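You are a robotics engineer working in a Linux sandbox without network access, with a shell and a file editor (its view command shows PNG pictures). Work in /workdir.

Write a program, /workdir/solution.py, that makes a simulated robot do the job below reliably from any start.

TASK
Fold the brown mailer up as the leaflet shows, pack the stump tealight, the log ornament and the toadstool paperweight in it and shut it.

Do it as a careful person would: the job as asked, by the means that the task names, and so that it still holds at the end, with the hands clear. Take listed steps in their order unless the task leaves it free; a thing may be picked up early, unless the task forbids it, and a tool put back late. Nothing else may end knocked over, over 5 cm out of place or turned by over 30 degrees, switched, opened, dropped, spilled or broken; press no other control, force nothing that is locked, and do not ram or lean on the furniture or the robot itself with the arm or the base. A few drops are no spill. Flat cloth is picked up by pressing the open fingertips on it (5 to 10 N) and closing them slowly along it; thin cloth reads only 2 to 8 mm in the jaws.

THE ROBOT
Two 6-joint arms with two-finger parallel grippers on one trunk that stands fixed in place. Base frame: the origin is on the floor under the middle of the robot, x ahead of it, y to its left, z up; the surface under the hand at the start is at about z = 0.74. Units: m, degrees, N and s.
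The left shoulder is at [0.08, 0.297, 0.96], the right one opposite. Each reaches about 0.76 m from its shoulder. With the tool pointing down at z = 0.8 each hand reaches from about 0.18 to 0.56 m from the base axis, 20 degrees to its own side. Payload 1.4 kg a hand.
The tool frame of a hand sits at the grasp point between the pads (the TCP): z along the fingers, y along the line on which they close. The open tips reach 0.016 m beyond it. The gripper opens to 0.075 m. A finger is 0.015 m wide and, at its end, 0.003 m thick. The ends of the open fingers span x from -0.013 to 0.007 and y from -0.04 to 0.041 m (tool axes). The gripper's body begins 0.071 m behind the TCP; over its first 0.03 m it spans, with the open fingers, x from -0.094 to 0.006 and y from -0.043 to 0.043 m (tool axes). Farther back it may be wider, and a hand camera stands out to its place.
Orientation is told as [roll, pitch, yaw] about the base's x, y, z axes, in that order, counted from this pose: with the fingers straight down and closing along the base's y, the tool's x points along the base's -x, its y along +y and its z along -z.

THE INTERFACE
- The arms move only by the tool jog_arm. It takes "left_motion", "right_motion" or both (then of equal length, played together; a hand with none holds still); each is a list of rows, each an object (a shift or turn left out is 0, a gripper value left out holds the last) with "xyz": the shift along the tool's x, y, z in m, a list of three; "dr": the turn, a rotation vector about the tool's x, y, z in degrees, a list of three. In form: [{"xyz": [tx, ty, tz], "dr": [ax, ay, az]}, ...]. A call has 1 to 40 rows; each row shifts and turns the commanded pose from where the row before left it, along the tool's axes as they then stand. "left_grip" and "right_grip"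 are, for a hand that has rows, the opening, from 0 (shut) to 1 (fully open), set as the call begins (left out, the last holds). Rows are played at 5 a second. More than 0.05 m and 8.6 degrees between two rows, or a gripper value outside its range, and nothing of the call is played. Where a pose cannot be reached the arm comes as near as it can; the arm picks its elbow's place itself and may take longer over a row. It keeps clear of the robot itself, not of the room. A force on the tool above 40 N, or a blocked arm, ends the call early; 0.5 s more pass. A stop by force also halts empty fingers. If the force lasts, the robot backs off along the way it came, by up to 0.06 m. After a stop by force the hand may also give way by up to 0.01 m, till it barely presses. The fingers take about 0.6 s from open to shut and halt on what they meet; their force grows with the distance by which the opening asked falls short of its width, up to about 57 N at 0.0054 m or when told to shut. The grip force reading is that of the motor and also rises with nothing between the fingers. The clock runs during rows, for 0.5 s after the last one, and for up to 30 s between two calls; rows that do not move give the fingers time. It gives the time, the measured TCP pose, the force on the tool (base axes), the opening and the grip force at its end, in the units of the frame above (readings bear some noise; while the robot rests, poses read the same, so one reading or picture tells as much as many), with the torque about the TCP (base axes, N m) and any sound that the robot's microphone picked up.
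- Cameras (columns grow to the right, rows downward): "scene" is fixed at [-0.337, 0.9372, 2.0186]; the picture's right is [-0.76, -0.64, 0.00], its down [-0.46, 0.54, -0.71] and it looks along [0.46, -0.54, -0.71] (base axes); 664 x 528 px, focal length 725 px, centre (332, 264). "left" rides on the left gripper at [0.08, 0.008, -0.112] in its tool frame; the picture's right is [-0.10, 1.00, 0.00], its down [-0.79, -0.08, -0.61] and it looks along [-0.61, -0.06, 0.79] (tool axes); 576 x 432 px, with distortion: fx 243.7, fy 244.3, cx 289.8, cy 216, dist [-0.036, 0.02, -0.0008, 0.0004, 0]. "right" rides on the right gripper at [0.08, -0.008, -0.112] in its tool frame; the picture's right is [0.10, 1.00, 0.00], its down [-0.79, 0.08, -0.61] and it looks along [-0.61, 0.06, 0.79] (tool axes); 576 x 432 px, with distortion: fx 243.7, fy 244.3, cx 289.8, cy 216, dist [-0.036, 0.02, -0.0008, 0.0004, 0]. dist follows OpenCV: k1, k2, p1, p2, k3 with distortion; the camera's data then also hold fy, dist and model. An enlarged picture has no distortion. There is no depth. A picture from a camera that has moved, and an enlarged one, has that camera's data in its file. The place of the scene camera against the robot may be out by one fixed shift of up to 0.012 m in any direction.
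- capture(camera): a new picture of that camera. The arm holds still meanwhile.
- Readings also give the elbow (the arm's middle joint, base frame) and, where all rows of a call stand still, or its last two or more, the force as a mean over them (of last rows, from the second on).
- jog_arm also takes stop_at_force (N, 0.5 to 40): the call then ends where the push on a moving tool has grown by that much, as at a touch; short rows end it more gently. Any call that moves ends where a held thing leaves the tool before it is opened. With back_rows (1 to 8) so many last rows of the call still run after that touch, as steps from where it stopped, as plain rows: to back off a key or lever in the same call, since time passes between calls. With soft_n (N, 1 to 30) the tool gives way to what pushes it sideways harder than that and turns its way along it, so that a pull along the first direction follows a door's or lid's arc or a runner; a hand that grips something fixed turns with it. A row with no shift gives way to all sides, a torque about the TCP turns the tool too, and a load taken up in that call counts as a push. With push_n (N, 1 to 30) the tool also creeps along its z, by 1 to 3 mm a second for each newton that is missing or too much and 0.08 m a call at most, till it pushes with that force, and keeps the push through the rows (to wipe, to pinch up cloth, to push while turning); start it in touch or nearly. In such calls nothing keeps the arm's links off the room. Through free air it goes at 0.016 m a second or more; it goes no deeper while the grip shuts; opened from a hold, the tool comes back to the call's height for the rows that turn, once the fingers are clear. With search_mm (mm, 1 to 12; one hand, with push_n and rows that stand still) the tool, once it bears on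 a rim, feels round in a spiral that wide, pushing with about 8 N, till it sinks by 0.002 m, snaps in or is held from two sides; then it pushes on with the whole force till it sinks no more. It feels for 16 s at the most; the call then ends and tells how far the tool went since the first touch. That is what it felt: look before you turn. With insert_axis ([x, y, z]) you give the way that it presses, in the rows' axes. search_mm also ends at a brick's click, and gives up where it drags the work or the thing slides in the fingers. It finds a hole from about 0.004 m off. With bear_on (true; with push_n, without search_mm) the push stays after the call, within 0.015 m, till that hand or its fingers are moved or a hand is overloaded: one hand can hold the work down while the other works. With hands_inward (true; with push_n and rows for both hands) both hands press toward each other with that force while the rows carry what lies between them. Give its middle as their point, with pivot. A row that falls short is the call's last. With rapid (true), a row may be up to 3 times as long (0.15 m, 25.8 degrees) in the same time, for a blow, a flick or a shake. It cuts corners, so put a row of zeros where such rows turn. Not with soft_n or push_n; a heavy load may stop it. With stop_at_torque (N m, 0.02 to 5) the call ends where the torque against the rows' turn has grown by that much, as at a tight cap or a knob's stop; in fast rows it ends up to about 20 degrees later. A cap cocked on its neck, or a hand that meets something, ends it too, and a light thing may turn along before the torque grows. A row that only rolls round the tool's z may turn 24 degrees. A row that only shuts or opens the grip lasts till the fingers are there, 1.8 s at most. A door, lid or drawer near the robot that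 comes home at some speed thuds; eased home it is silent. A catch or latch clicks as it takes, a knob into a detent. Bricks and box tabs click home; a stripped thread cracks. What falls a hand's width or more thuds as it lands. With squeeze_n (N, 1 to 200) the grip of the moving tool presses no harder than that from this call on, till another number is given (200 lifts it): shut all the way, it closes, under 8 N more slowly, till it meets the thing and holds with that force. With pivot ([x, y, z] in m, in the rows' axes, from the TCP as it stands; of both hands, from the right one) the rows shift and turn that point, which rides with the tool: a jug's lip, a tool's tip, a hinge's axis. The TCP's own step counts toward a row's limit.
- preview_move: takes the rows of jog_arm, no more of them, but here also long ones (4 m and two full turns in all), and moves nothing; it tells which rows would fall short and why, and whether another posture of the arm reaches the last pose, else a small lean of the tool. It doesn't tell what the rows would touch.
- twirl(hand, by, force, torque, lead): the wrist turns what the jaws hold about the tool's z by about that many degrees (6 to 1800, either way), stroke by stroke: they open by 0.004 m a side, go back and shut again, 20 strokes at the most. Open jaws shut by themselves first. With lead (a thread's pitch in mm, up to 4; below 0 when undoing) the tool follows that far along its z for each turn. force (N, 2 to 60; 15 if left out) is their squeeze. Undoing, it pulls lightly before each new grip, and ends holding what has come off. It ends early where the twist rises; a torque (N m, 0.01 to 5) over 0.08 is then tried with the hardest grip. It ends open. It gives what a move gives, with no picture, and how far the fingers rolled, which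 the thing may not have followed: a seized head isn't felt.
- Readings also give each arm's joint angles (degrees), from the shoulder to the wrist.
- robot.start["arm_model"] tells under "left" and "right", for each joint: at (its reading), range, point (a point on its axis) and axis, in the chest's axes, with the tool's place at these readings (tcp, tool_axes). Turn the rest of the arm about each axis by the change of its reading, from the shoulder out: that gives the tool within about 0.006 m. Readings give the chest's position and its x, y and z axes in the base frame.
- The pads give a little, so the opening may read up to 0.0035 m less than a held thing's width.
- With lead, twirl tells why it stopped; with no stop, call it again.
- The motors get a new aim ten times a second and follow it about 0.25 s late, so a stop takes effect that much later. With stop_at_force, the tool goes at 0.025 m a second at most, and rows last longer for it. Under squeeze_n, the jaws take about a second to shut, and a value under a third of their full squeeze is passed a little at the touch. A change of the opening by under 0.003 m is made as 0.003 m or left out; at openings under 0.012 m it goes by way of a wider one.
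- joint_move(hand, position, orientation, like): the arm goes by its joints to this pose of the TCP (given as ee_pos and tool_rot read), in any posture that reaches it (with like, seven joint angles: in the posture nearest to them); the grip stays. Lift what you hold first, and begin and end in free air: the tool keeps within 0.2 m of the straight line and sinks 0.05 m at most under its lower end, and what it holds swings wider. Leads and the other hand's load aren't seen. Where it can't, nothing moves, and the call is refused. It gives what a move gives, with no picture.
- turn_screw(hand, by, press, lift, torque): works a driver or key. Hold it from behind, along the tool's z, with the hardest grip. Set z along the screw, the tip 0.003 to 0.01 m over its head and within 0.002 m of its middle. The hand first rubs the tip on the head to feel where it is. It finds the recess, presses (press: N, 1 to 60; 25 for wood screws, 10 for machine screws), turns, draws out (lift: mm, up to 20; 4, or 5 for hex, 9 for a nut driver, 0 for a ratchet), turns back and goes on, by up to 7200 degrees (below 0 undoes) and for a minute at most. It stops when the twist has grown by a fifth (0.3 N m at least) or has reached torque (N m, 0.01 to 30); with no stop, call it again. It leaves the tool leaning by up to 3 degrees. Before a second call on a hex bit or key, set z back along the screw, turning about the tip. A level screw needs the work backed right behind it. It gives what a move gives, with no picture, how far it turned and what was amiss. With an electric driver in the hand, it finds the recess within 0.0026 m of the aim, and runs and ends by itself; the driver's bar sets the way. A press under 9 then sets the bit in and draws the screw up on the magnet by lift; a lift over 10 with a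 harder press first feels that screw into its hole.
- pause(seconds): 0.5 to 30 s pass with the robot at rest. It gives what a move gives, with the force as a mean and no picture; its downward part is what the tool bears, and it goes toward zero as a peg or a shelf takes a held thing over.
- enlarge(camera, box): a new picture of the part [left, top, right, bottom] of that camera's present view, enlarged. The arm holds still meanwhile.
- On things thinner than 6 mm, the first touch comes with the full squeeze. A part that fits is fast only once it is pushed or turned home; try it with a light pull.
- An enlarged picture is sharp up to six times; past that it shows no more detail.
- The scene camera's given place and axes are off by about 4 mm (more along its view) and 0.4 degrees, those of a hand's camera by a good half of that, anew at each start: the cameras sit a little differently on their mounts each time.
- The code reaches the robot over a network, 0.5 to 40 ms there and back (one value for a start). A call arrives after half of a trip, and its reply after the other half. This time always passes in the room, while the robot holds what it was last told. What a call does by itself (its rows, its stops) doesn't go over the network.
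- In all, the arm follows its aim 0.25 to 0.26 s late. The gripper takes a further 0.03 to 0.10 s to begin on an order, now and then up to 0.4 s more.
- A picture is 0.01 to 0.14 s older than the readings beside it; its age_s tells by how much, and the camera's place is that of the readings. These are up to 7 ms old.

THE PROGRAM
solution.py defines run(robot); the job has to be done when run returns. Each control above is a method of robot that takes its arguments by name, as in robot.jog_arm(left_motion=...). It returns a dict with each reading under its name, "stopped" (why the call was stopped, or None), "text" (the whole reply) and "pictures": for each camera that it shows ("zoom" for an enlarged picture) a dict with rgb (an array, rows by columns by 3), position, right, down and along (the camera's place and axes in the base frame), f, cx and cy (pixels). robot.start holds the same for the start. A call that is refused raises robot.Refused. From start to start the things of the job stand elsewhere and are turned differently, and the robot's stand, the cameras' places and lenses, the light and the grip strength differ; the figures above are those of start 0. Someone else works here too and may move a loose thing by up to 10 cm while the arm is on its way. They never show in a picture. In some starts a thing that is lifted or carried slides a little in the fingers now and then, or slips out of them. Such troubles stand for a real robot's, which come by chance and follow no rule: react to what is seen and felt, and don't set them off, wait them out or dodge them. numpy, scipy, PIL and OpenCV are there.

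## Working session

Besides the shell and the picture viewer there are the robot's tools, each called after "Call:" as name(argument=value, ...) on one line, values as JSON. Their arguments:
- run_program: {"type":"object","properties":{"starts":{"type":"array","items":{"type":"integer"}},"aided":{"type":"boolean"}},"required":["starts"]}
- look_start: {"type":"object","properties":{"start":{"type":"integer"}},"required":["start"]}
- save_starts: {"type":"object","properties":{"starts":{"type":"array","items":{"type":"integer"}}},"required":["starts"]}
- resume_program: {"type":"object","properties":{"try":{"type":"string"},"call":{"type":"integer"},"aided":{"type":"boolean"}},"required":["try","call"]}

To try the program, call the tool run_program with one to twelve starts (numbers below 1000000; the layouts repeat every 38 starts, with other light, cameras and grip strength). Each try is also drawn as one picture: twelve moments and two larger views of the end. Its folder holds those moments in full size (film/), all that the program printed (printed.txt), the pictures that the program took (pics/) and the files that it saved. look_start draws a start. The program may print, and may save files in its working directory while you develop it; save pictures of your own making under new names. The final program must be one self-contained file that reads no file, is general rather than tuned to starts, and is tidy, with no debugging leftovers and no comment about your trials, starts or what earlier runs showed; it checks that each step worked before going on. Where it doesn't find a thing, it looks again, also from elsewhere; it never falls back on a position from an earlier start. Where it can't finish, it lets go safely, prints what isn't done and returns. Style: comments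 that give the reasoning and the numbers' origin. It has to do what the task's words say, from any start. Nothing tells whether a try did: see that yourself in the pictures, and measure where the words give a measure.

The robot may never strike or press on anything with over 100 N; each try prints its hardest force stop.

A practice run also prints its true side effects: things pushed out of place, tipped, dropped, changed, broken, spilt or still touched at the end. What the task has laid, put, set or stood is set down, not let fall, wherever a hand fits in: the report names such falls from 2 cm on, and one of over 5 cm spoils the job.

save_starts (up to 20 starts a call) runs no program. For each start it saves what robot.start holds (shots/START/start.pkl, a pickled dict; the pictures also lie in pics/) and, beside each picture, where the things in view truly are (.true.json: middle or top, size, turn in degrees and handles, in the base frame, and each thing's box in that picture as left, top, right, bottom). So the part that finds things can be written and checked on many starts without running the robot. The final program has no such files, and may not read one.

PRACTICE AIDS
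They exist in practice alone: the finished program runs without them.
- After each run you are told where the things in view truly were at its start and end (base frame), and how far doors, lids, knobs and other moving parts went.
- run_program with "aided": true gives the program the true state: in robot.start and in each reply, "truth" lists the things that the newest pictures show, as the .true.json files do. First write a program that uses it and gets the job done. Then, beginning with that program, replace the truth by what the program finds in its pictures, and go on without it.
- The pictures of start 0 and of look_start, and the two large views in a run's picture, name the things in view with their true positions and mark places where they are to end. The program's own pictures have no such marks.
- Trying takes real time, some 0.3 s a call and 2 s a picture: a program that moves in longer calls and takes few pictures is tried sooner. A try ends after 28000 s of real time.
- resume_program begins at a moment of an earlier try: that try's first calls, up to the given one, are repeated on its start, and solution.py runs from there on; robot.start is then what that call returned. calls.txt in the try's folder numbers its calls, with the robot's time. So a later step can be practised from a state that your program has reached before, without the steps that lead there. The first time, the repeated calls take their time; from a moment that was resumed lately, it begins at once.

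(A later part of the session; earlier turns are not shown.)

Call:
run_program(starts=[1001,1002,1003,1004,1005,1006,1007,1008,1009,1010,1011,1012])

```text
start 1001: the program ran to its end; ended at 690 s after 462 calls; force stops 0; side effects: none; picture: runs/062_start1001/film.png
truly, at the start (base frame, m): brown mailer middle [0.343, 0.092, 0.741], turned -70.0 degrees; stump tealight middle [0.36, 0.417, 0.75], turned -131.0 degrees; brown mailer inside top [0.347, 0.094, 0.743], turned -70.0 degrees; log ornament middle [0.468, 0.428, 0.75], turned 35.0 degrees; toadstool paperweight middle [0.555, -0.131, 0.75], turned 172.0 degrees; brown mailer right front ear middle [0.305, -0.043, 0.741], turned to -0.0 degrees (shut 90.0, open 0.0); brown mailer front wall middle [0.265, 0.063, 0.741], turned to -0.0 degrees (shut 90.0, open 0.0); brown mailer right outer wall middle [0.386, -0.023, 0.741], turned to -0.0 degrees (shut 90.0, open 0.0); brown mailer right wall top middle [0.397, -0.054, 0.741], turned to 0.0 degrees (shut 90.0, open 0.0); brown mailer left inner wall middle [0.278, 0.269, 0.741], turned to 0.0 degrees (shut 90.0, open 0.0); brown mailer left wall top middle [0.289, 0.238, 0.741], turned to 0.0 degrees (shut 90.0, open 0.0); brown mailer right inner wall middle [0.408, -0.084, 0.741], turned to 0.0 degrees (shut 90.0, open 0.0); brown mailer left outer wall middle [0.3, 0.208, 0.741], turned to -0.0 degrees (shut 90.0, open 0.0); brown mailer left back ear middle [0.38, 0.227, 0.741], turned to 0.0 degrees (shut 90.0, open 0.0); brown mailer left front ear middle [0.226, 0.17, 0.741], turned to -0.0 degrees (shut 90.0, open 0.0); brown mailer right back ear middle [0.459, 0.014, 0.741], turned to 0.0 degrees (shut 90.0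, open 0.0)
truly, at the end (base frame, m): brown mailer right wall top middle [0.432, -0.099, 0.801], turned to 88.5 degrees (shut 90.0, open 0.0); brown mailer left wall top middle [0.432, 0.081, 0.8], turned to 92.8 degrees (shut 90.0, open 0.0); brown mailer left outer wall middle [0.432, 0.085, 0.771], turned to 89.5 degrees (shut 90.0, open 0.0); brown mailer right outer wall middle [0.432, -0.102, 0.771], turned to 89.5 degrees (shut 90.0, open 0.0); brown mailer left lid wing middle [0.433, 0.071, 0.777], turned to 94.8 degrees (shut 90.0, open 0.0); brown mailer left inner wall middle [0.432, 0.077, 0.771], turned to 86.5 degrees (shut 90.0, open 0.0); brown mailer right lid wing middle [0.433, -0.089, 0.777], turned to 94.8 degrees (shut 90.0, open 0.0); brown mailer right inner wall middle [0.432, -0.095, 0.772], turned to 90.8 degrees (shut 90.0, open 0.0); brown mailer lid middle [0.433, -0.009, 0.798], turned to 91.4 degrees (shut 90.0, open 0.0); brown mailer front wall middle [0.378, -0.009, 0.771], turned to 89.2 degrees (shut 90.0, open 0.0); brown mailer tuck flap middle [0.381, -0.009, 0.77], turned to 88.2 degrees (shut 90.0, open 0.0); brown mailer back wall middle [0.486, -0.009, 0.771], turned to 91.2 degrees (shut 90.0, open 0.0); mailer leaflet middle [0.759, 0.062, 0.873], turned -86.0 degrees; resin scale middle [0.38, -0.67, 0.887], turned -90.0 degrees
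truly, parts that move: brown mailer right front ear turns from 90 (shut) to 0 (open) degrees: -0 at the start, -24.7 to 172 on the way, 89.5 at the end; brown mailer front wall turns from 90 (shut) to 0 (open) degrees: -0 at the start, -0.1 to 145.9 on the way, 89.2 at the end; brown mailer right outer wall turns from 90 (shut) to 0 (open) degrees: -0 at the start, -0 to 92.7 on the way, 89.5 at the end; brown mailer right wall top turns from 90 (shut) to 0 (open) degrees: 0 at the start, 0 to 95.2 on the way, 88.5 at the end; brown mailer left inner wall turns from 90 (shut) to 0 (open) degrees: 0 at the start, 0 to 111.4 on the way, 86.5 at the end; brown mailer left wall top turns from 90 (shut) to 0 (open) degrees: 0 at the start, 0 to 99.2 on the way, 92.8 at the end; brown mailer right inner wall turns from 90 (shut) to 0 (open) degrees: 0 at the start, -0.1 to 111.9 on the way, 90.8 at the end; brown mailer left outer wall turns from 90 (shut) to 0 (open) degrees: -0 at the start, -0 to 97.3 on the way, 89.5 at the end
Done: the mailer is folded, packed and shut.

start 1002: the program ran to its end; ended at 750 s after 504 calls; force stops 1, the hardest at 40 N; side effects: none; picture: runs/062_start1002/film.png
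truly, at the start (base frame, m): brown mailer middle [0.548, 0.044, 0.741], turned 70.0 degrees; stump tealight middle [0.544, 0.369, 0.75], turned -152.0 degrees; brown mailer inside top [0.544, 0.046, 0.743], turned 70.0 degrees; log ornament middle [0.372, 0.307, 0.75], turned 126.0 degrees; toadstool paperweight middle [0.481, -0.236, 0.75], turned 169.0 degrees; brown mailer left lid wing middle [0.357, 0.003, 0.741], turned to 0.0 degrees (shut 90.0, open 0.0); brown mailer left back ear middle [0.433, -0.035, 0.741], turned to 0.0 degrees (shut 90.0, open 0.0); brown mailer left inner wall middle [0.485, -0.133, 0.741], turned to 0.0 degrees (shut 90.0, open 0.0); brown mailer left wall top middle [0.496, -0.102, 0.741], turned to 0.0 degrees (shut 90.0, open 0.0); brown mailer left outer wall middle [0.507, -0.071, 0.741], turned to -0.0 degrees (shut 90.0, open 0.0); brown mailer lid middle [0.392, 0.1, 0.741], turned to -0.0 degrees (shut 90.0, open 0.0); brown mailer back wall middle [0.469, 0.073, 0.741], turned to -0.0 degrees (shut 90.0, open 0.0); brown mailer tuck flap middle [0.319, 0.127, 0.741], turned to -0.0 degrees (shut 90.0, open 0.0); brown mailer left front ear middle [0.587, -0.09, 0.741], turned to -0.0 degrees (shut 90.0, open 0.0); brown mailer right lid wing middle [0.427, 0.198, 0.741], turned to 0.0 degrees (shut 90.0, open 0.0); brown mailer front wall middle [0.627, 0.016, 0.741], turned to 0.0 degrees (shut 90.0, open 0.0)
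truly, at the end (base frame, m): brown mailer right wall top middle [0.428, -0.093, 0.8], turned to 91.6 degrees (shut 90.0, open 0.0); brown mailer left wall top middle [0.429, 0.088, 0.8], turned to 92.9 degrees (shut 90.0, open 0.0); brown mailer right outer wall middle [0.428, -0.096, 0.771], turned to 89.5 degrees (shut 90.0, open 0.0); brown mailer left outer wall middle [0.429, 0.091, 0.771], turned to 89.5 degrees (shut 90.0, open 0.0); brown mailer right lid wing middle [0.429, -0.083, 0.777], turned to 95.1 degrees (shut 90.0, open 0.0); brown mailer right inner wall middle [0.428, -0.089, 0.771], turned to 87.7 degrees (shut 90.0, open 0.0); brown mailer left lid wing middle [0.43, 0.077, 0.777], turned to 94.9 degrees (shut 90.0, open 0.0); brown mailer left inner wall middle [0.429, 0.084, 0.771], turned to 86.4 degrees (shut 90.0, open 0.0); brown mailer lid middle [0.429, -0.003, 0.798], turned to 91.4 degrees (shut 90.0, open 0.0); brown mailer front wall middle [0.374, -0.003, 0.771], turned to 89.3 degrees (shut 90.0, open 0.0); brown mailer tuck flap middle [0.377, -0.003, 0.77], turned to 88.2 degrees (shut 90.0, open 0.0); brown mailer back wall middle [0.482, -0.003, 0.771], turned to 91.1 degrees (shut 90.0, open 0.0)
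truly, parts that move: brown mailer left lid wing turns from 90 (shut) to 0 (open) degrees: 0 at the start, 0 to 172 on the way, 94.9 at the end; brown mailer left back ear turns from 90 (shut) to 0 (open) degrees: 0 at the start, -65.7 to 172 on the way, 89.5 at the end; brown mailer left inner wall turns from 90 (shut) to 0 (open) degrees: 0 at the start, 0 to 111.2 on the way, 86.4 at the end; brown mailer left wall top turns from 90 (shut) to 0 (open) degrees: 0 at the start, 0 to 98.6 on the way, 92.9 at the end; brown mailer left outer wall turns from 90 (shut) to 0 (open) degrees: -0 at the start, -0.1 to 95.3 on the way, 89.5 at the end; brown mailer lid turns from 90 (shut) to 0 (open) degrees: -0 at the start, -37.9 to 91.4 on the way, 91.4 at the end; brown mailer back wall turns from 90 (shut) to 0 (open) degrees: -0 at the start, -0.1 to 157.4 on the way, 91.1 at the end; brown mailer tuck flap turns from 90 (shut) to 0 (open) degrees: -0 at the start, -0.4 to 127.3 on the way, 88.2 at the end
Done: the mailer is folded, packed and shut.

start 1003: the program ran to its end; ended at 714 s after 470 calls; force stops 0; side effects: none; picture: runs/062_start1003/film.png
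truly, at the start (base frame, m): brown mailer middle [0.475, 0.193, 0.741], turned -102.0 degrees; stump tealight middle [0.489, 0.47, 0.75], turned -13.0 degrees; brown mailer inside top [0.479, 0.192, 0.743], turned -102.0 degrees; log ornament middle [0.513, 0.558, 0.75], turned 96.0 degrees; toadstool paperweight middle [0.595, -0.112, 0.75], turned 138.0 degrees; brown mailer right front ear middle [0.371, 0.099, 0.741], turned to -0.0 degrees (shut 90.0, open 0.0); brown mailer right inner wall middle [0.436, 0.009, 0.741], turned to 0.0 degrees (shut 90.0, open 0.0); brown mailer right wall top middle [0.442, 0.04, 0.741], turned to 0.0 degrees (shut 90.0, open 0.0); brown mailer right outer wall middle [0.449, 0.073, 0.741], turned to -0.0 degrees (shut 90.0, open 0.0); brown mailer front wall middle [0.393, 0.21, 0.741], turned to 0.0 degrees (shut 90.0, open 0.0); brown mailer right back ear middle [0.531, 0.065, 0.741], turned to 0.0 degrees (shut 90.0, open 0.0); brown mailer back wall middle [0.557, 0.175, 0.741], turned to -0.0 degrees (shut 90.0, open 0.0); brown mailer right lid wing middle [0.615, 0.057, 0.741], turned to 0.0 degrees (shut 90.0, open 0.0); brown mailer left front ear middle [0.418, 0.321, 0.741], turned to -0.0 degrees (shut 90.0, open 0.0); brown mailer left outer wall middle [0.5, 0.313, 0.741], turned to -0.0 degrees (shut 90.0, open 0.0); brown mailer lid middle [0.637, 0.158, 0.741], turned to -0.0 degrees (shut 90.0, open 0.0)
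truly, at the end (base frame, m): brown mailer right wall top middle [0.431, -0.079, 0.801], turned to 78.4 degrees (shut 90.0, open 0.0); brown mailer left wall top middle [0.438, 0.101, 0.8], turned to 92.7 degrees (shut 90.0, open 0.0); brown mailer left outer wall middle [0.438, 0.104, 0.771], turned to 89.5 degrees (shut 90.0, open 0.0); brown mailer right outer wall middle [0.431, -0.083, 0.771], turned to 89.6 degrees (shut 90.0, open 0.0); brown mailer right inner wall middle [0.431, -0.076, 0.773], turned to 100.7 degrees (shut 90.0, open 0.0); brown mailer left lid wing middle [0.438, 0.091, 0.777], turned to 95.0 degrees (shut 90.0, open 0.0); brown mailer left inner wall middle [0.437, 0.097, 0.771], turned to 86.6 degrees (shut 90.0, open 0.0); brown mailer lid middle [0.435, 0.011, 0.798], turned to 91.4 degrees (shut 90.0, open 0.0); brown mailer front wall middle [0.38, 0.013, 0.771], turned to 89.3 degrees (shut 90.0, open 0.0); brown mailer tuck flap middle [0.383, 0.012, 0.77], turned to 88.2 degrees (shut 90.0, open 0.0); brown mailer back wall middle [0.488, 0.009, 0.771], turned to 91.1 degrees (shut 90.0, open 0.0)
truly, parts that move: brown mailer right front ear turns from 90 (shut) to 0 (open) degrees: -0 at the start, -21.7 to 172 on the way, 89.5 at the end; brown mailer right inner wall turns from 90 (shut) to 0 (open) degrees: 0 at the start, 0 to 113.1 on the way, 100.7 at the end; brown mailer right wall top turns from 90 (shut) to 0 (open) degrees: 0 at the start, 0 to 83.4 on the way, 78.4 at the end; brown mailer right outer wall turns from 90 (shut) to 0 (open) degrees: -0 at the start, -0.3 to 93.4 on the way, 89.6 at the end; brown mailer front wall turns from 90 (shut) to 0 (open) degrees: 0 at the start, -0.1 to 145 on the way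, 89.3 at the end; brown mailer right back ear turns from 90 (shut) to 0 (open) degrees: 0 at the start, -44.9 to 160.6 on the way, 89.5 at the end; brown mailer back wall turns from 90 (shut) to 0 (open) degrees: -0 at the start, -0 to 151.3 on the way, 91.1 at the end; brown mailer right lid wing turns from 90 (shut) to 0 (open) degrees: 0 at the start, 0 to 172 on the way, 94.7 at the end
Done: the mailer is folded, packed and shut.

start 1004: the program ran to its end; ended at 768 s after 539 calls; force stops 0; side effects: none; picture: runs/062_start1004/film.png
truly, at the start (base frame, m): brown mailer middle [0.343, -0.022, 0.741], turned -115.0 degrees; stump tealight middle [0.64, 0.332, 0.75], turned 115.0 degrees; brown mailer inside top [0.347, -0.024, 0.743], turned -115.0 degrees; log ornament middle [0.489, 0.305, 0.75], turned 101.0 degrees; toadstool paperweight middle [0.455, -0.301, 0.75], turned -48.0 degrees; brown mailer right outer wall middle [0.29, -0.133, 0.741], turned to -0.0 degrees (shut 90.0, open 0.0); brown mailer right wall top middle [0.276, -0.163, 0.741], turned to 0.0 degrees (shut 90.0, open 0.0); brown mailer right back ear middle [0.369, -0.16, 0.741], turned to 0.0 degrees (shut 90.0, open 0.0); brown mailer right inner wall middle [0.262, -0.192, 0.741], turned to 0.0 degrees (shut 90.0, open 0.0); brown mailer right front ear middle [0.22, -0.09, 0.741], turned to -0.0 degrees (shut 90.0, open 0.0); brown mailer back wall middle [0.419, -0.058, 0.741], turned to -0.0 degrees (shut 90.0, open 0.0); brown mailer front wall middle [0.268, 0.013, 0.741], turned to -0.0 degrees (shut 90.0, open 0.0); brown mailer right lid wing middle [0.449, -0.187, 0.741], turned to 0.0 degrees (shut 90.0, open 0.0); brown mailer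 lid middle [0.493, -0.093, 0.741], turned to -0.0 degrees (shut 90.0, open 0.0); brown mailer left outer wall middle [0.396, 0.089, 0.741], turned to -0.0 degrees (shut 90.0, open 0.0); brown mailer left back ear middle [0.466, 0.045, 0.741], turned to 0.0 degrees (shut 90.0, open 0.0)
truly, at the end (base frame, m): brown mailer right wall top middle [0.443, -0.089, 0.801], turned to 88.4 degrees (shut 90.0, open 0.0); brown mailer left wall top middle [0.443, 0.091, 0.801], turned to 89.8 degrees (shut 90.0, open 0.0); brown mailer right outer wall middle [0.443, -0.093, 0.771], turned to 89.5 degrees (shut 90.0, open 0.0); brown mailer left outer wall middle [0.443, 0.095, 0.771], turned to 89.5 degrees (shut 90.0, open 0.0); brown mailer right inner wall middle [0.443, -0.085, 0.772], turned to 90.9 degrees (shut 90.0, open 0.0); brown mailer right lid wing middle [0.444, -0.079, 0.777], turned to 95.0 degrees (shut 90.0, open 0.0); brown mailer left inner wall middle [0.443, 0.087, 0.772], turned to 89.5 degrees (shut 90.0, open 0.0); brown mailer left lid wing middle [0.444, 0.081, 0.777], turned to 94.5 degrees (shut 90.0, open 0.0); brown mailer lid middle [0.443, 0.001, 0.798], turned to 91.4 degrees (shut 90.0, open 0.0); brown mailer front wall middle [0.388, 0.001, 0.771], turned to 89.3 degrees (shut 90.0, open 0.0); brown mailer tuck flap middle [0.391, 0.001, 0.77], turned to 88.2 degrees (shut 90.0, open 0.0); brown mailer back wall middle [0.496, 0.001, 0.771], turned to 91.1 degrees (shut 90.0, open 0.0); mailer leaflet middle [0.727, -0.04, 0.873], turned -95.0 degrees
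truly, parts that move: brown mailer right outer wall turns from 90 (shut) to 0 (open) degrees: -0 at the start, -0 to 93.9 on the way, 89.5 at the end; brown mailer right wall top turns from 90 (shut) to 0 (open) degrees: 0 at the start, 0 to 94.9 on the way, 88.4 at the end; brown mailer right back ear turns from 90 (shut) to 0 (open) degrees: 0 at the start, -44 to 166.1 on the way, 89.5 at the end; brown mailer right inner wall turns from 90 (shut) to 0 (open) degrees: 0 at the start, 0 to 111.3 on the way, 90.9 at the end; brown mailer right front ear turns from 90 (shut) to 0 (open) degrees: -0 at the start, -23 to 172 on the way, 89.5 at the end; brown mailer back wall turns from 90 (shut) to 0 (open) degrees: -0 at the start, -0 to 151.3 on the way, 91.1 at the end; brown mailer front wall turns from 90 (shut) to 0 (open) degrees: -0 at the start, -0.1 to 145.7 on the way, 89.3 at the end; brown mailer right lid wing turns from 90 (shut) to 0 (open) degrees: 0 at the start, 0 to 172 on the way, 95 at the end
Done: the mailer is folded, packed and shut.

start 1005: the program ran to its end; ended at 643 s after 412 calls; force stops 1, the hardest at 40 N; side effects: none; picture: runs/062_start1005/film.png
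truly, at the start (base frame, m): brown mailer middle [0.407, 0.131, 0.741], turned 176.0 degrees; stump tealight middle [0.396, 0.419, 0.75], turned 46.0 degrees; brown mailer inside top [0.407, 0.127, 0.743], turned 176.0 degrees; log ornament middle [0.639, 0.258, 0.75], turned -26.0 degrees; toadstool paperweight middle [0.38, -0.246, 0.75], turned -31.0 degrees; brown mailer right lid wing middle [0.293, -0.028, 0.741], turned to 0.0 degrees (shut 90.0, open 0.0); brown mailer right back ear middle [0.288, 0.056, 0.741], turned to 0.0 degrees (shut 90.0, open 0.0); brown mailer lid middle [0.396, -0.034, 0.741], turned to -0.0 degrees (shut 90.0, open 0.0); brown mailer tuck flap middle [0.391, -0.112, 0.741], turned to -0.0 degrees (shut 90.0, open 0.0); brown mailer back wall middle [0.402, 0.047, 0.741], turned to -0.0 degrees (shut 90.0, open 0.0); brown mailer right front ear middle [0.3, 0.22, 0.741], turned to -0.0 degrees (shut 90.0, open 0.0); brown mailer right outer wall middle [0.285, 0.139, 0.741], turned to -0.0 degrees (shut 90.0, open 0.0); brown mailer right wall top middle [0.252, 0.141, 0.741], turned to -0.0 degrees (shut 90.0, open 0.0); brown mailer right inner wall middle [0.22, 0.143, 0.741], turned to -0.0 degrees (shut 90.0, open 0.0); brown mailer front wall middle [0.413, 0.214, 0.741], turned to 0.0 degrees (shut 90.0, open 0.0); brown mailer left lid wing middle [0.499, -0.042, 0.741], turned to 0.0 degrees (shut 90.0, open 0.0)
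truly, at the end (base frame, m): brown mailer middle [0.442, -0.005, 0.741], turned -90.0 degrees; stump tealight middle [0.396, 0.419, 0.75], turned 46.0 degrees; brown mailer inside top [0.446, -0.005, 0.743], turned -90.0 degrees; log ornament middle [0.639, 0.258, 0.75], turned -26.0 degrees; toadstool paperweight middle [0.403, -0.39, 0.75], turned -31.0 degrees; brown mailer left inner wall middle [0.441, 0.15, 0.81], turned to 16.7 degrees (shut 90.0, open 0.0); brown mailer left lid wing middle [0.516, 0.098, 0.851], turned to 0.0 degrees (shut 90.0, open 0.0); brown mailer right wall top middle [0.442, -0.136, 0.791], turned to 39.6 degrees (shut 90.0, open 0.0); brown mailer left wall top middle [0.441, 0.137, 0.781], turned to 12.2 degrees (shut 90.0, open 0.0); brown mailer right lid wing middle [0.516, -0.109, 0.852], turned to 1.4 degrees (shut 90.0, open 0.0); brown mailer right inner wall middle [0.442, -0.108, 0.802], turned to 73.0 degrees (shut 90.0, open 0.0); brown mailer left outer wall middle [0.441, 0.111, 0.76], turned to 38.0 degrees (shut 90.0, open 0.0); brown mailer left front ear middle [0.407, 0.085, 0.773], turned to 88.0 degrees (shut 90.0, open 0.0); brown mailer right outer wall middle [0.442, -0.118, 0.764], turned to 50.5 degrees (shut 90.0, open 0.0); brown mailer right front ear middle [0.408, -0.096, 0.773], turned to 88.7 degrees (shut 90.0, open 0.0); brown mailer left back ear middle [0.478, 0.088, 0.774], turned to 81.5 degrees (shut 90.0, open 0.0)
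truly, parts that move: brown mailer right lid wing turns from 90 (shut) to 0 (open) degrees: 0 at the start, 0 to 13.3 on the way, 1.4 at the end; brown mailer right back ear turns from 90 (shut) to 0 (open) degrees: 0 at the start, -26.4 to 163.4 on the way, 83 at the end; brown mailer lid turns from 90 (shut) to 0 (open) degrees: -0 at the start, -0.8 to 0.9 on the way, 0.4 at the end; brown mailer tuck flap turns from 90 (shut) to 0 (open) degrees: -0 at the start, -0.7 to 1 on the way, -0.7 at the end; brown mailer back wall turns from 90 (shut) to 0 (open) degrees: -0 at the start, -0.1 to 146.2 on the way, 80.8 at the end; brown mailer right front ear turns from 90 (shut) to 0 (open) degrees: -0 at the start, -27.9 to 172 on the way, 88.7 at the end; brown mailer right outer wall turns from 90 (shut) to 0 (open) degrees: -0 at the start, -0 to 93.8 on the way, 50.5 at the end; brown mailer right wall top turns from 90 (shut) to 0 (open) degrees: -0 at the start, -0 to 75.6 on the way, 39.6 at the end
Could not roll the inner walls down.
Not done: the inner walls, the packing, the lid's wings, shutting the lid

start 1006: the program ran to its end; ended at 743 s after 510 calls; force stops 0; side effects: none; picture: runs/062_start1006/film.png
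truly, at the start (base frame, m): brown mailer middle [0.336, 0.093, 0.741], turned -68.0 degrees; stump tealight middle [0.264, 0.384, 0.75], turned 44.0 degrees; brown mailer inside top [0.34, 0.095, 0.743], turned -68.0 degrees; log ornament middle [0.285, 0.51, 0.75], turned -51.0 degrees; toadstool paperweight middle [0.238, -0.149, 0.75], turned 179.0 degrees; brown mailer front wall middle [0.259, 0.062, 0.741], turned to -0.0 degrees (shut 90.0, open 0.0); brown mailer right front ear middle [0.302, -0.043, 0.741], turned to -0.0 degrees (shut 90.0, open 0.0); brown mailer left inner wall middle [0.266, 0.268, 0.741], turned to 0.0 degrees (shut 90.0, open 0.0); brown mailer right outer wall middle [0.382, -0.021, 0.741], turned to -0.0 degrees (shut 90.0, open 0.0); brown mailer left wall top middle [0.278, 0.238, 0.741], turned to 0.0 degrees (shut 90.0, open 0.0); brown mailer left back ear middle [0.37, 0.229, 0.741], turned to 0.0 degrees (shut 90.0, open 0.0); brown mailer right wall top middle [0.394, -0.051, 0.741], turned to 0.0 degrees (shut 90.0, open 0.0); brown mailer left outer wall middle [0.29, 0.207, 0.741], turned to -0.0 degrees (shut 90.0, open 0.0); brown mailer left front ear middle [0.217, 0.168, 0.741], turned to -0.0 degrees (shut 90.0, open 0.0); brown mailer right inner wall middle [0.406, -0.081, 0.741], turned to 0.0 degrees (shut 90.0, open 0.0); brown mailer back wall middle [0.414, 0.125, 0.741], turned to -0.0 degrees (shut 90.0, open 0.0)
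truly, at the end (base frame, m): brown mailer left wall top middle [0.448, 0.088, 0.8], turned to 92.7 degrees (shut 90.0, open 0.0); brown mailer right wall top middle [0.444, -0.092, 0.8], turned to 92.1 degrees (shut 90.0, open 0.0); brown mailer left outer wall middle [0.448, 0.092, 0.771], turned to 89.5 degrees (shut 90.0, open 0.0); brown mailer left lid wing middle [0.448, 0.078, 0.777], turned to 94.5 degrees (shut 90.0, open 0.0); brown mailer left inner wall middle [0.448, 0.085, 0.771], turned to 86.6 degrees (shut 90.0, open 0.0); brown mailer right outer wall middle [0.444, -0.095, 0.771], turned to 89.5 degrees (shut 90.0, open 0.0); brown mailer right lid wing middle [0.445, -0.082, 0.777], turned to 94.6 degrees (shut 90.0, open 0.0); brown mailer right inner wall middle [0.444, -0.088, 0.771], turned to 87.2 degrees (shut 90.0, open 0.0); brown mailer lid middle [0.446, -0.002, 0.798], turned to 91.4 degrees (shut 90.0, open 0.0); brown mailer front wall middle [0.391, -0.001, 0.771], turned to 89.3 degrees (shut 90.0, open 0.0); brown mailer tuck flap middle [0.395, -0.001, 0.77], turned to 88.1 degrees (shut 90.0, open 0.0); brown mailer back wall middle [0.499, -0.003, 0.771], turned to 91.1 degrees (shut 90.0, open 0.0); mailer leaflet middle [0.729, 0.081, 0.873], turned -89.0 degrees; resin scale middle [0.38, -0.67, 0.887], turned -90.0 degrees
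truly, parts that move: brown mailer front wall turns from 90 (shut) to 0 (open) degrees: -0 at the start, -0.1 to 144.6 on the way, 89.3 at the end; brown mailer right front ear turns from 90 (shut) to 0 (open) degrees: -0 at the start, -20.8 to 172 on the way, 89.5 at the end; brown mailer left inner wall turns from 90 (shut) to 0 (open) degrees: 0 at the start, 0 to 110.8 on the way, 86.6 at the end; brown mailer right outer wall turns from 90 (shut) to 0 (open) degrees: -0 at the start, -0 to 96.5 on the way, 89.5 at the end; brown mailer left wall top turns from 90 (shut) to 0 (open) degrees: 0 at the start, 0 to 99 on the way, 92.7 at the end; brown mailer left back ear turns from 90 (shut) to 0 (open) degrees: 0 at the start, -39.1 to 172 on the way, 89.5 at the end; brown mailer right wall top turns from 90 (shut) to 0 (open) degrees: 0 at the start, 0 to 98.6 on the way, 92.1 at the end; brown mailer left outer wall turns from 90 (shut) to 0 (open) degrees: -0 at the start, -0 to 91.8 on the way, 89.5 at the end
Done: the mailer is folded, packed and shut.

start 1007: the program ran to its end; ended at 737 s after 497 calls; force stops 0; side effects: none; picture: runs/062_start1007/film.png
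truly, at the start (base frame, m): brown mailer middle [0.323, -0.065, 0.741], turned -18.0 degrees; stump tealight middle [0.444, 0.26, 0.75], turned 160.0 degrees; brown mailer inside top [0.324, -0.061, 0.743], turned -18.0 degrees; log ornament middle [0.253, 0.433, 0.75], turned -161.0 degrees; toadstool paperweight middle [0.469, -0.253, 0.75], turned -12.0 degrees; brown mailer front wall middle [0.297, -0.144, 0.741], turned to 0.0 degrees (shut 90.0, open 0.0); brown mailer tuck flap middle [0.398, 0.167, 0.741], turned to -0.0 degrees (shut 90.0, open 0.0); brown mailer left lid wing middle [0.276, 0.125, 0.741], turned to 0.0 degrees (shut 90.0, open 0.0); brown mailer lid middle [0.374, 0.093, 0.741], turned to -0.0 degrees (shut 90.0, open 0.0); brown mailer left front ear middle [0.19, -0.108, 0.741], turned to -0.0 degrees (shut 90.0, open 0.0); brown mailer right front ear middle [0.406, -0.178, 0.741], turned to -0.0 degrees (shut 90.0, open 0.0); brown mailer left outer wall middle [0.206, -0.027, 0.741], turned to -0.0 degrees (shut 90.0, open 0.0); brown mailer right outer wall middle [0.44, -0.103, 0.741], turned to -0.0 degrees (shut 90.0, open 0.0); brown mailer back wall middle [0.349, 0.015, 0.741], turned to -0.0 degrees (shut 90.0, open 0.0); brown mailer left wall top middle [0.175, -0.017, 0.741], turned to -0.0 degrees (shut 90.0, open 0.0); brown mailer right wall top middle [0.471, -0.113, 0.741], turned to 0.0 degrees (shut 90.0, open 0.0)
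truly, at the end (base frame, m): brown mailer right wall top middle [0.436, -0.095, 0.801], turned to 84.3 degrees (shut 90.0, open 0.0); brown mailer left wall top middle [0.435, 0.086, 0.8], turned to 90.5 degrees (shut 90.0, open 0.0); brown mailer right outer wall middle [0.436, -0.098, 0.771], turned to 89.6 degrees (shut 90.0, open 0.0); brown mailer left outer wall middle [0.435, 0.089, 0.771], turned to 89.5 degrees (shut 90.0, open 0.0); brown mailer right inner wall middle [0.436, -0.091, 0.772], turned to 94.9 degrees (shut 90.0, open 0.0); brown mailer right lid wing middle [0.436, -0.085, 0.777], turned to 94.5 degrees (shut 90.0, open 0.0); brown mailer left inner wall middle [0.435, 0.082, 0.771], turned to 88.8 degrees (shut 90.0, open 0.0); brown mailer left lid wing middle [0.436, 0.076, 0.777], turned to 95.3 degrees (shut 90.0, open 0.0); brown mailer lid middle [0.436, -0.004, 0.798], turned to 91.4 degrees (shut 90.0, open 0.0); brown mailer front wall middle [0.381, -0.004, 0.771], turned to 89.3 degrees (shut 90.0, open 0.0); brown mailer tuck flap middle [0.384, -0.004, 0.77], turned to 88.2 degrees (shut 90.0, open 0.0); brown mailer back wall middle [0.489, -0.004, 0.771], turned to 91.1 degrees (shut 90.0, open 0.0); mailer leaflet middle [0.705, -0.033, 0.873], turned -93.0 degrees
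truly, parts that move: brown mailer front wall turns from 90 (shut) to 0 (open) degrees: 0 at the start, -1.3 to 149.1 on the way, 89.3 at the end; brown mailer tuck flap turns from 90 (shut) to 0 (open) degrees: -0 at the start, -0.4 to 126 on the way, 88.2 at the end; brown mailer left lid wing turns from 90 (shut) to 0 (open) degrees: 0 at the start, 0 to 172 on the way, 95.3 at the end; brown mailer lid turns from 90 (shut) to 0 (open) degrees: -0 at the start, -35.5 to 91.4 on the way, 91.4 at the end; brown mailer left front ear turns from 90 (shut) to 0 (open) degrees: -0 at the start, -34.5 to 172 on the way, 89.5 at the end; brown mailer right front ear turns from 90 (shut) to 0 (open) degrees: -0 at the start, -34.5 to 172 on the way, 89.5 at the end; brown mailer left outer wall turns from 90 (shut) to 0 (open) degrees: -0 at the start, -0 to 91.2 on the way, 89.5 at the end; brown mailer right outer wall turns from 90 (shut) to 0 (open) degrees: -0 at the start, -0 to 95.5 on the way, 89.6 at the end
Done: the mailer is folded, packed and shut.

start 1008: the program ran to its end; ended at 724 s after 495 calls; force stops 0; side effects: none; picture: runs/062_start1008/film.png
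truly, at the start (base frame, m): brown mailer middle [0.405, 0.087, 0.741], turned -84.0 degrees; stump tealight middle [0.617, 0.336, 0.75], turned -89.0 degrees; brown mailer inside top [0.409, 0.088, 0.743], turned -84.0 degrees; log ornament middle [0.492, 0.313, 0.75], turned 100.0 degrees; toadstool paperweight middle [0.406, -0.281, 0.75], turned 74.0 degrees; brown mailer right front ear middle [0.336, -0.035, 0.741], turned to -0.0 degrees (shut 90.0, open 0.0); brown mailer right wall top middle [0.422, -0.068, 0.741], turned to 0.0 degrees (shut 90.0, open 0.0); brown mailer right inner wall middle [0.425, -0.1, 0.741], turned to 0.0 degrees (shut 90.0, open 0.0); brown mailer right outer wall middle [0.418, -0.035, 0.741], turned to -0.0 degrees (shut 90.0, open 0.0); brown mailer front wall middle [0.322, 0.078, 0.741], turned to 0.0 degrees (shut 90.0, open 0.0); brown mailer right back ear middle [0.499, -0.017, 0.741], turned to 0.0 degrees (shut 90.0, open 0.0); brown mailer back wall middle [0.488, 0.096, 0.741], turned to -0.0 degrees (shut 90.0, open 0.0); brown mailer left front ear middle [0.311, 0.191, 0.741], turned to -0.0 degrees (shut 90.0, open 0.0); brown mailer right lid wing middle [0.581, 0.002, 0.741], turned to 0.0 degrees (shut 90.0, open 0.0); brown mailer left outer wall middle [0.391, 0.21, 0.741], turned to -0.0 degrees (shut 90.0, open 0.0); brown mailer lid middle [0.569, 0.105, 0.741], turned to -0.0 degrees (shut 90.0, open 0.0)
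truly, at the end (base frame, m): brown mailer right wall top middle [0.425, -0.093, 0.8], turned to 91.8 degrees (shut 90.0, open 0.0); brown mailer left wall top middle [0.426, 0.088, 0.8], turned to 92.7 degrees (shut 90.0, open 0.0); brown mailer right outer wall middle [0.425, -0.096, 0.771], turned to 89.5 degrees (shut 90.0, open 0.0); brown mailer left outer wall middle [0.426, 0.091, 0.771], turned to 89.5 degrees (shut 90.0, open 0.0); brown mailer right lid wing middle [0.425, -0.082, 0.777], turned to 95.4 degrees (shut 90.0, open 0.0); brown mailer right inner wall middle [0.425, -0.089, 0.771], turned to 87.5 degrees (shut 90.0, open 0.0); brown mailer left lid wing middle [0.426, 0.078, 0.777], turned to 94.4 degrees (shut 90.0, open 0.0); brown mailer left inner wall middle [0.426, 0.084, 0.771], turned to 86.6 degrees (shut 90.0, open 0.0); brown mailer lid middle [0.425, -0.002, 0.798], turned to 91.4 degrees (shut 90.0, open 0.0); brown mailer front wall middle [0.371, -0.002, 0.771], turned to 89.2 degrees (shut 90.0, open 0.0); brown mailer tuck flap middle [0.374, -0.002, 0.77], turned to 88.2 degrees (shut 90.0, open 0.0); brown mailer back wall middle [0.478, -0.003, 0.771], turned to 91.2 degrees (shut 90.0, open 0.0); mailer leaflet middle [0.8, 0.096, 0.873], turned -90.0 degrees
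truly, parts that move: brown mailer right front ear turns from 90 (shut) to 0 (open) degrees: -0 at the start, -35.3 to 172 on the way, 89.5 at the end; brown mailer right wall top turns from 90 (shut) to 0 (open) degrees: 0 at the start, 0 to 98.1 on the way, 91.8 at the end; brown mailer right inner wall turns from 90 (shut) to 0 (open) degrees: 0 at the start, 0 to 111.3 on the way, 87.5 at the end; brown mailer right outer wall turns from 90 (shut) to 0 (open) degrees: -0 at the start, -0 to 95.9 on the way, 89.5 at the end; brown mailer front wall turns from 90 (shut) to 0 (open) degrees: 0 at the start, -0.1 to 149.2 on the way, 89.2 at the end; brown mailer right back ear turns from 90 (shut) to 0 (open) degrees: 0 at the start, -58 to 168.6 on the way, 89.5 at the end; brown mailer back wall turns from 90 (shut) to 0 (open) degrees: -0 at the start, -0 to 155 on the way, 91.2 at the end; brown mailer left front ear turns from 90 (shut) to 0 (open) degrees: -0 at the start, -35.3 to 172 on the way, 89.5 at the end
Done: the mailer is folded, packed and shut.

start 1009: the program ran to its end; ended at 681 s after 458 calls; force stops 0; side effects: none; picture: runs/062_start1009/film.png
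truly, at the start (base frame, m): brown mailer middle [0.415, 0.024, 0.741], turned -123.0 degrees; stump tealight middle [0.536, 0.416, 0.75], turned 27.0 degrees; brown mailer inside top [0.418, 0.022, 0.743], turned -123.0 degrees; log ornament middle [0.568, 0.273, 0.75], turned 153.0 degrees; toadstool paperweight middle [0.391, -0.319, 0.75], turned -21.0 degrees; brown mailer right wall top middle [0.331, -0.107, 0.741], turned to 0.0 degrees (shut 90.0, open 0.0); brown mailer right inner wall middle [0.313, -0.134, 0.741], turned to 0.0 degrees (shut 90.0, open 0.0); brown mailer right outer wall middle [0.348, -0.08, 0.741], turned to -0.0 degrees (shut 90.0, open 0.0); brown mailer right front ear middle [0.284, -0.027, 0.741], turned to -0.0 degrees (shut 90.0, open 0.0); brown mailer right back ear middle [0.423, -0.116, 0.741], turned to 0.0 degrees (shut 90.0, open 0.0); brown mailer front wall middle [0.345, 0.069, 0.741], turned to -0.0 degrees (shut 90.0, open 0.0); brown mailer right lid wing middle [0.498, -0.153, 0.741], turned to 0.0 degrees (shut 90.0, open 0.0); brown mailer back wall middle [0.485, -0.021, 0.741], turned to -0.0 degrees (shut 90.0, open 0.0); brown mailer lid middle [0.554, -0.066, 0.741], turned to -0.0 degrees (shut 90.0, open 0.0); brown mailer left front ear middle [0.408, 0.164, 0.741], turned to -0.0 degrees (shut 90.0, open 0.0); brown mailer left outer wall middle [0.482, 0.127, 0.741], turned to -0.0 degrees (shut 90.0, open 0.0)
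truly, at the end (base frame, m): brown mailer left wall top middle [0.438, 0.086, 0.801], turned to 85.8 degrees (shut 90.0, open 0.0); brown mailer right wall top middle [0.432, -0.095, 0.8], turned to 91.6 degrees (shut 90.0, open 0.0); brown mailer left outer wall middle [0.438, 0.089, 0.771], turned to 89.5 degrees (shut 90.0, open 0.0); brown mailer right outer wall middle [0.432, -0.098, 0.771], turned to 89.5 degrees (shut 90.0, open 0.0); brown mailer left inner wall middle [0.438, 0.082, 0.772], turned to 93.5 degrees (shut 90.0, open 0.0); brown mailer left lid wing middle [0.439, 0.075, 0.777], turned to 95.0 degrees (shut 90.0, open 0.0); brown mailer right lid wing middle [0.433, -0.085, 0.777], turned to 95.0 degrees (shut 90.0, open 0.0); brown mailer right inner wall middle [0.432, -0.091, 0.771], turned to 87.7 degrees (shut 90.0, open 0.0); brown mailer lid middle [0.436, -0.005, 0.798], turned to 91.4 degrees (shut 90.0, open 0.0); brown mailer front wall middle [0.381, -0.003, 0.771], turned to 89.3 degrees (shut 90.0, open 0.0); brown mailer tuck flap middle [0.384, -0.003, 0.77], turned to 88.2 degrees (shut 90.0, open 0.0); brown mailer back wall middle [0.488, -0.006, 0.771], turned to 91.1 degrees (shut 90.0, open 0.0)
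truly, parts that move: brown mailer right wall top turns from 90 (shut) to 0 (open) degrees: 0 at the start, 0 to 95 on the way, 91.6 at the end; brown mailer right inner wall turns from 90 (shut) to 0 (open) degrees: 0 at the start, 0 to 111.1 on the way, 87.7 at the end; brown mailer right outer wall turns from 90 (shut) to 0 (open) degrees: -0 at the start, -0 to 94.5 on the way, 89.5 at the end; brown mailer right front ear turns from 90 (shut) to 0 (open) degrees: -0 at the start, -25.3 to 172 on the way, 89.5 at the end; brown mailer right back ear turns from 90 (shut) to 0 (open) degrees: 0 at the start, -61.4 to 163 on the way, 89.5 at the end; brown mailer front wall turns from 90 (shut) to 0 (open) degrees: -0 at the start, -0.1 to 146.3 on the way, 89.3 at the end; brown mailer right lid wing turns from 90 (shut) to 0 (open) degrees: 0 at the start, 0 to 172 on the way, 95 at the end; brown mailer back wall turns from 90 (shut) to 0 (open) degrees: -0 at the start, -0 to 156.2 on the way, 91.1 at the end
Done: the mailer is folded, packed and shut.

start 1010: the program ran to its end; ended at 728 s after 486 calls; force stops 0; side effects: none; picture: runs/062_start1010/film.png
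truly, at the start (base frame, m): brown mailer middle [0.407, 0.004, 0.741], turned -101.0 degrees; stump tealight middle [0.324, 0.222, 0.75], turned 47.0 degrees; brown mailer inside top [0.411, 0.003, 0.743], turned -101.0 degrees; log ornament middle [0.447, 0.277, 0.75], turned -112.0 degrees; toadstool paperweight middle [0.598, -0.297, 0.75], turned -25.0 degrees; brown mailer right front ear middle [0.304, -0.092, 0.741], turned to -0.0 degrees (shut 90.0, open 0.0); brown mailer right wall top middle [0.377, -0.149, 0.741], turned to 0.0 degrees (shut 90.0, open 0.0); brown mailer right outer wall middle [0.383, -0.117, 0.741], turned to -0.0 degrees (shut 90.0, open 0.0); brown mailer right inner wall middle [0.371, -0.181, 0.741], turned to 0.0 degrees (shut 90.0, open 0.0); brown mailer left front ear middle [0.348, 0.131, 0.741], turned to -0.0 degrees (shut 90.0, open 0.0); brown mailer front wall middle [0.325, 0.02, 0.741], turned to 0.0 degrees (shut 90.0, open 0.0); brown mailer right back ear middle [0.466, -0.123, 0.741], turned to 0.0 degrees (shut 90.0, open 0.0); brown mailer left outer wall middle [0.43, 0.125, 0.741], turned to -0.0 degrees (shut 90.0, open 0.0); brown mailer left wall top middle [0.437, 0.157, 0.741], turned to 0.0 degrees (shut 90.0, open 0.0); brown mailer left inner wall middle [0.443, 0.189, 0.741], turned to 0.0 degrees (shut 90.0, open 0.0); brown mailer back wall middle [0.489, -0.012, 0.741], turned to -0.0 degrees (shut 90.0, open 0.0)
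truly, at the end (base frame, m): brown mailer left wall top middle [0.431, 0.093, 0.801], turned to 89.9 degrees (shut 90.0, open 0.0); brown mailer right wall top middle [0.422, -0.088, 0.801], turned to 82.8 degrees (shut 90.0, open 0.0); brown mailer left outer wall middle [0.431, 0.096, 0.771], turned to 89.5 degrees (shut 90.0, open 0.0); brown mailer right outer wall middle [0.422, -0.091, 0.771], turned to 89.6 degrees (shut 90.0, open 0.0); brown mailer left inner wall middle [0.43, 0.089, 0.772], turned to 89.4 degrees (shut 90.0, open 0.0); brown mailer left lid wing middle [0.431, 0.083, 0.777], turned to 94.5 degrees (shut 90.0, open 0.0); brown mailer right inner wall middle [0.422, -0.084, 0.772], turned to 96.4 degrees (shut 90.0, open 0.0); brown mailer right lid wing middle [0.423, -0.078, 0.777], turned to 94.8 degrees (shut 90.0, open 0.0); brown mailer lid middle [0.427, 0.003, 0.798], turned to 91.4 degrees (shut 90.0, open 0.0); brown mailer front wall middle [0.372, 0.005, 0.771], turned to 89.3 degrees (shut 90.0, open 0.0); brown mailer tuck flap middle [0.375, 0.005, 0.77], turned to 88.2 degrees (shut 90.0, open 0.0); brown mailer back wall middle [0.48, 0.0, 0.771], turned to 91.1 degrees (shut 90.0, open 0.0)
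truly, parts that move: brown mailer right front ear turns from 90 (shut) to 0 (open) degrees: -0 at the start, -37.8 to 172 on the way, 89.5 at the end; brown mailer right wall top turns from 90 (shut) to 0 (open) degrees: 0 at the start, 0 to 88.7 on the way, 82.8 at the end; brown mailer right outer wall turns from 90 (shut) to 0 (open) degrees: -0 at the start, -0 to 95.7 on the way, 89.6 at the end; brown mailer right inner wall turns from 90 (shut) to 0 (open) degrees: 0 at the start, 0 to 111.6 on the way, 96.4 at the end; brown mailer left front ear turns from 90 (shut) to 0 (open) degrees: -0 at the start, -37.8 to 172 on the way, 89.5 at the end; brown mailer front wall turns from 90 (shut) to 0 (open) degrees: 0 at the start, -0.1 to 150.2 on the way, 89.3 at the end; brown mailer right back ear turns from 90 (shut) to 0 (open) degrees: 0 at the start, -49.6 to 160.3 on the way, 89.5 at the end; brown mailer left outer wall turns from 90 (shut) to 0 (open) degrees: -0 at the start, -0 to 93.7 on the way, 89.5 at the end
Done: the mailer is folded, packed and shut.

start 1011: the program ran to its end; ended at 730 s after 495 calls; force stops 0; side effects: none; picture: runs/062_start1011/film.png
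truly, at the start (base frame, m): brown mailer middle [0.426, 0.035, 0.741], turned 128.0 degrees; stump tealight middle [0.337, 0.428, 0.75], turned -67.0 degrees; brown mailer inside top [0.423, 0.033, 0.743], turned 128.0 degrees; log ornament middle [0.417, 0.252, 0.75], turned -47.0 degrees; toadstool paperweight middle [0.31, -0.329, 0.75], turned 170.0 degrees; brown mailer lid middle [0.297, -0.068, 0.741], turned to -0.0 degrees (shut 90.0, open 0.0); brown mailer right inner wall middle [0.309, 0.183, 0.741], turned to 0.0 degrees (shut 90.0, open 0.0); brown mailer tuck flap middle [0.235, -0.116, 0.741], turned to -0.0 degrees (shut 90.0, open 0.0); brown mailer right wall top middle [0.329, 0.157, 0.741], turned to 0.0 degrees (shut 90.0, open 0.0); brown mailer right lid wing middle [0.232, 0.013, 0.741], turned to 0.0 degrees (shut 90.0, open 0.0); brown mailer right outer wall middle [0.35, 0.132, 0.741], turned to -0.0 degrees (shut 90.0, open 0.0); brown mailer back wall middle [0.361, -0.017, 0.741], turned to -0.0 degrees (shut 90.0, open 0.0); brown mailer right front ear middle [0.42, 0.175, 0.741], turned to -0.0 degrees (shut 90.0, open 0.0); brown mailer right back ear middle [0.291, 0.073, 0.741], turned to 0.0 degrees (shut 90.0, open 0.0); brown mailer left lid wing middle [0.361, -0.149, 0.741], turned to 0.0 degrees (shut 90.0, open 0.0); brown mailer left back ear middle [0.433, -0.105, 0.741], turned to 0.0 degrees (shut 90.0, open 0.0)
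truly, at the end (base frame, m): brown mailer right wall top middle [0.427, -0.087, 0.801], turned to 89.9 degrees (shut 90.0, open 0.0); brown mailer left wall top middle [0.427, 0.094, 0.8], turned to 92.9 degrees (shut 90.0, open 0.0); brown mailer right outer wall middle [0.427, -0.09, 0.771], turned to 89.5 degrees (shut 90.0, open 0.0); brown mailer left outer wall middle [0.426, 0.097, 0.771], turned to 89.5 degrees (shut 90.0, open 0.0); brown mailer right lid wing middle [0.428, -0.076, 0.777], turned to 94.9 degrees (shut 90.0, open 0.0); brown mailer right inner wall middle [0.427, -0.083, 0.772], turned to 89.4 degrees (shut 90.0, open 0.0); brown mailer left lid wing middle [0.427, 0.084, 0.777], turned to 94.8 degrees (shut 90.0, open 0.0); brown mailer left inner wall middle [0.427, 0.09, 0.771], turned to 86.4 degrees (shut 90.0, open 0.0); brown mailer lid middle [0.427, 0.004, 0.798], turned to 91.4 degrees (shut 90.0, open 0.0); brown mailer front wall middle [0.373, 0.003, 0.771], turned to 89.3 degrees (shut 90.0, open 0.0); brown mailer tuck flap middle [0.376, 0.003, 0.77], turned to 88.2 degrees (shut 90.0, open 0.0); brown mailer back wall middle [0.48, 0.004, 0.771], turned to 91.1 degrees (shut 90.0, open 0.0); mailer leaflet middle [0.765, -0.041, 0.873], turned -91.0 degrees
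truly, parts that move: brown mailer lid turns from 90 (shut) to 0 (open) degrees: -0 at the start, -35.6 to 91.4 on the way, 91.4 at the end; brown mailer right inner wall turns from 90 (shut) to 0 (open) degrees: 0 at the start, 0 to 111.5 on the way, 89.4 at the end; brown mailer tuck flap turns from 90 (shut) to 0 (open) degrees: -0 at the start, -1.4 to 125.8 on the way, 88.2 at the end; brown mailer right wall top turns from 90 (shut) to 0 (open) degrees: 0 at the start, 0 to 91.9 on the way, 89.9 at the end; brown mailer right lid wing turns from 90 (shut) to 0 (open) degrees: 0 at the start, 0 to 172 on the way, 94.9 at the end; brown mailer right outer wall turns from 90 (shut) to 0 (open) degrees: -0 at the start, -0 to 93 on the way, 89.5 at the end; brown mailer back wall turns from 90 (shut) to 0 (open) degrees: -0 at the start, -0 to 156.2 on the way, 91.1 at the end; brown mailer right front ear turns from 90 (shut) to 0 (open) degrees: -0 at the start, -30.4 to 172 on the way, 89.5 at the end
Done: the mailer is folded, packed and shut.

start 1012: the program ran to its end; ended at 711 s after 469 calls; force stops 0; side effects: none; picture: runs/062_start1012/film.png
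truly, at the start (base frame, m): brown mailer middle [0.289, 0.087, 0.741], turned -91.0 degrees; stump tealight middle [0.28, 0.397, 0.75], turned 168.0 degrees; brown mailer inside top [0.293, 0.087, 0.743], turned -91.0 degrees; log ornament middle [0.458, 0.357, 0.75], turned 166.0 degrees; toadstool paperweight middle [0.502, -0.192, 0.75], turned -151.0 degrees; brown mailer right outer wall middle [0.286, -0.036, 0.741], turned to -0.0 degrees (shut 90.0, open 0.0); brown mailer right wall top middle [0.285, -0.069, 0.741], turned to 0.0 degrees (shut 90.0, open 0.0); brown mailer right front ear middle [0.204, -0.025, 0.741], turned to -0.0 degrees (shut 90.0, open 0.0); brown mailer right back ear middle [0.368, -0.028, 0.741], turned to 0.0 degrees (shut 90.0, open 0.0); brown mailer right inner wall middle [0.285, -0.101, 0.741], turned to 0.0 degrees (shut 90.0, open 0.0); brown mailer front wall middle [0.206, 0.089, 0.741], turned to -0.0 degrees (shut 90.0, open 0.0); brown mailer back wall middle [0.372, 0.085, 0.741], turned to -0.0 degrees (shut 90.0, open 0.0); brown mailer left inner wall middle [0.293, 0.275, 0.741], turned to 0.0 degrees (shut 90.0, open 0.0); brown mailer left wall top middle [0.292, 0.243, 0.741], turned to 0.0 degrees (shut 90.0, open 0.0); brown mailer right lid wing middle [0.452, -0.02, 0.741], turned to 0.0 degrees (shut 90.0, open 0.0); brown mailer left outer wall middle [0.292, 0.21, 0.741], turned to -0.0 degrees (shut 90.0, open 0.0)
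truly, at the end (base frame, m): brown mailer right wall top middle [0.431, -0.082, 0.801], turned to 85.2 degrees (shut 90.0, open 0.0); brown mailer left wall top middle [0.433, 0.098, 0.8], turned to 92.8 degrees (shut 90.0, open 0.0); brown mailer right outer wall middle [0.431, -0.086, 0.771], turned to 89.5 degrees (shut 90.0, open 0.0); brown mailer left outer wall middle [0.433, 0.102, 0.771], turned to 89.5 degrees (shut 90.0, open 0.0); brown mailer right inner wall middle [0.431, -0.078, 0.772], turned to 94.1 degrees (shut 90.0, open 0.0); brown mailer right lid wing middle [0.432, -0.072, 0.777], turned to 94.5 degrees (shut 90.0, open 0.0); brown mailer left lid wing middle [0.433, 0.088, 0.777], turned to 95.0 degrees (shut 90.0, open 0.0); brown mailer left inner wall middle [0.433, 0.094, 0.771], turned to 86.5 degrees (shut 90.0, open 0.0); brown mailer lid middle [0.432, 0.008, 0.798], turned to 91.4 degrees (shut 90.0, open 0.0); brown mailer front wall middle [0.378, 0.008, 0.771], turned to 89.2 degrees (shut 90.0, open 0.0); brown mailer tuck flap middle [0.381, 0.008, 0.77], turned to 88.2 degrees (shut 90.0, open 0.0); brown mailer back wall middle [0.485, 0.008, 0.771], turned to 91.2 degrees (shut 90.0, open 0.0); mailer leaflet middle [0.74, 0.049, 0.873], turned -85.0 degrees
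truly, parts that move: brown mailer right outer wall turns from 90 (shut) to 0 (open) degrees: -0 at the start, -0 to 91.8 on the way, 89.5 at the end; brown mailer right wall top turns from 90 (shut) to 0 (open) degrees: 0 at the start, 0 to 94.4 on the way, 85.2 at the end; brown mailer right front ear turns from 90 (shut) to 0 (open) degrees: -0 at the start, -36 to 172 on the way, 89.5 at the end; brown mailer right back ear turns from 90 (shut) to 0 (open) degrees: 0 at the start, -45 to 163.4 on the way, 89.5 at the end; brown mailer right inner wall turns from 90 (shut) to 0 (open) degrees: 0 at the start, 0 to 111.7 on the way, 94.1 at the end; brown mailer front wall turns from 90 (shut) to 0 (open) degrees: -0 at the start, -0.1 to 149.4 on the way, 89.2 at the end; brown mailer back wall turns from 90 (shut) to 0 (open) degrees: -0 at the start, -0 to 151.4 on the way, 91.2 at the end; brown mailer left inner wall turns from 90 (shut) to 0 (open) degrees: 0 at the start, 0 to 112.3 on the way, 86.5 at the end
Done: the mailer is folded, packed and shut.
```

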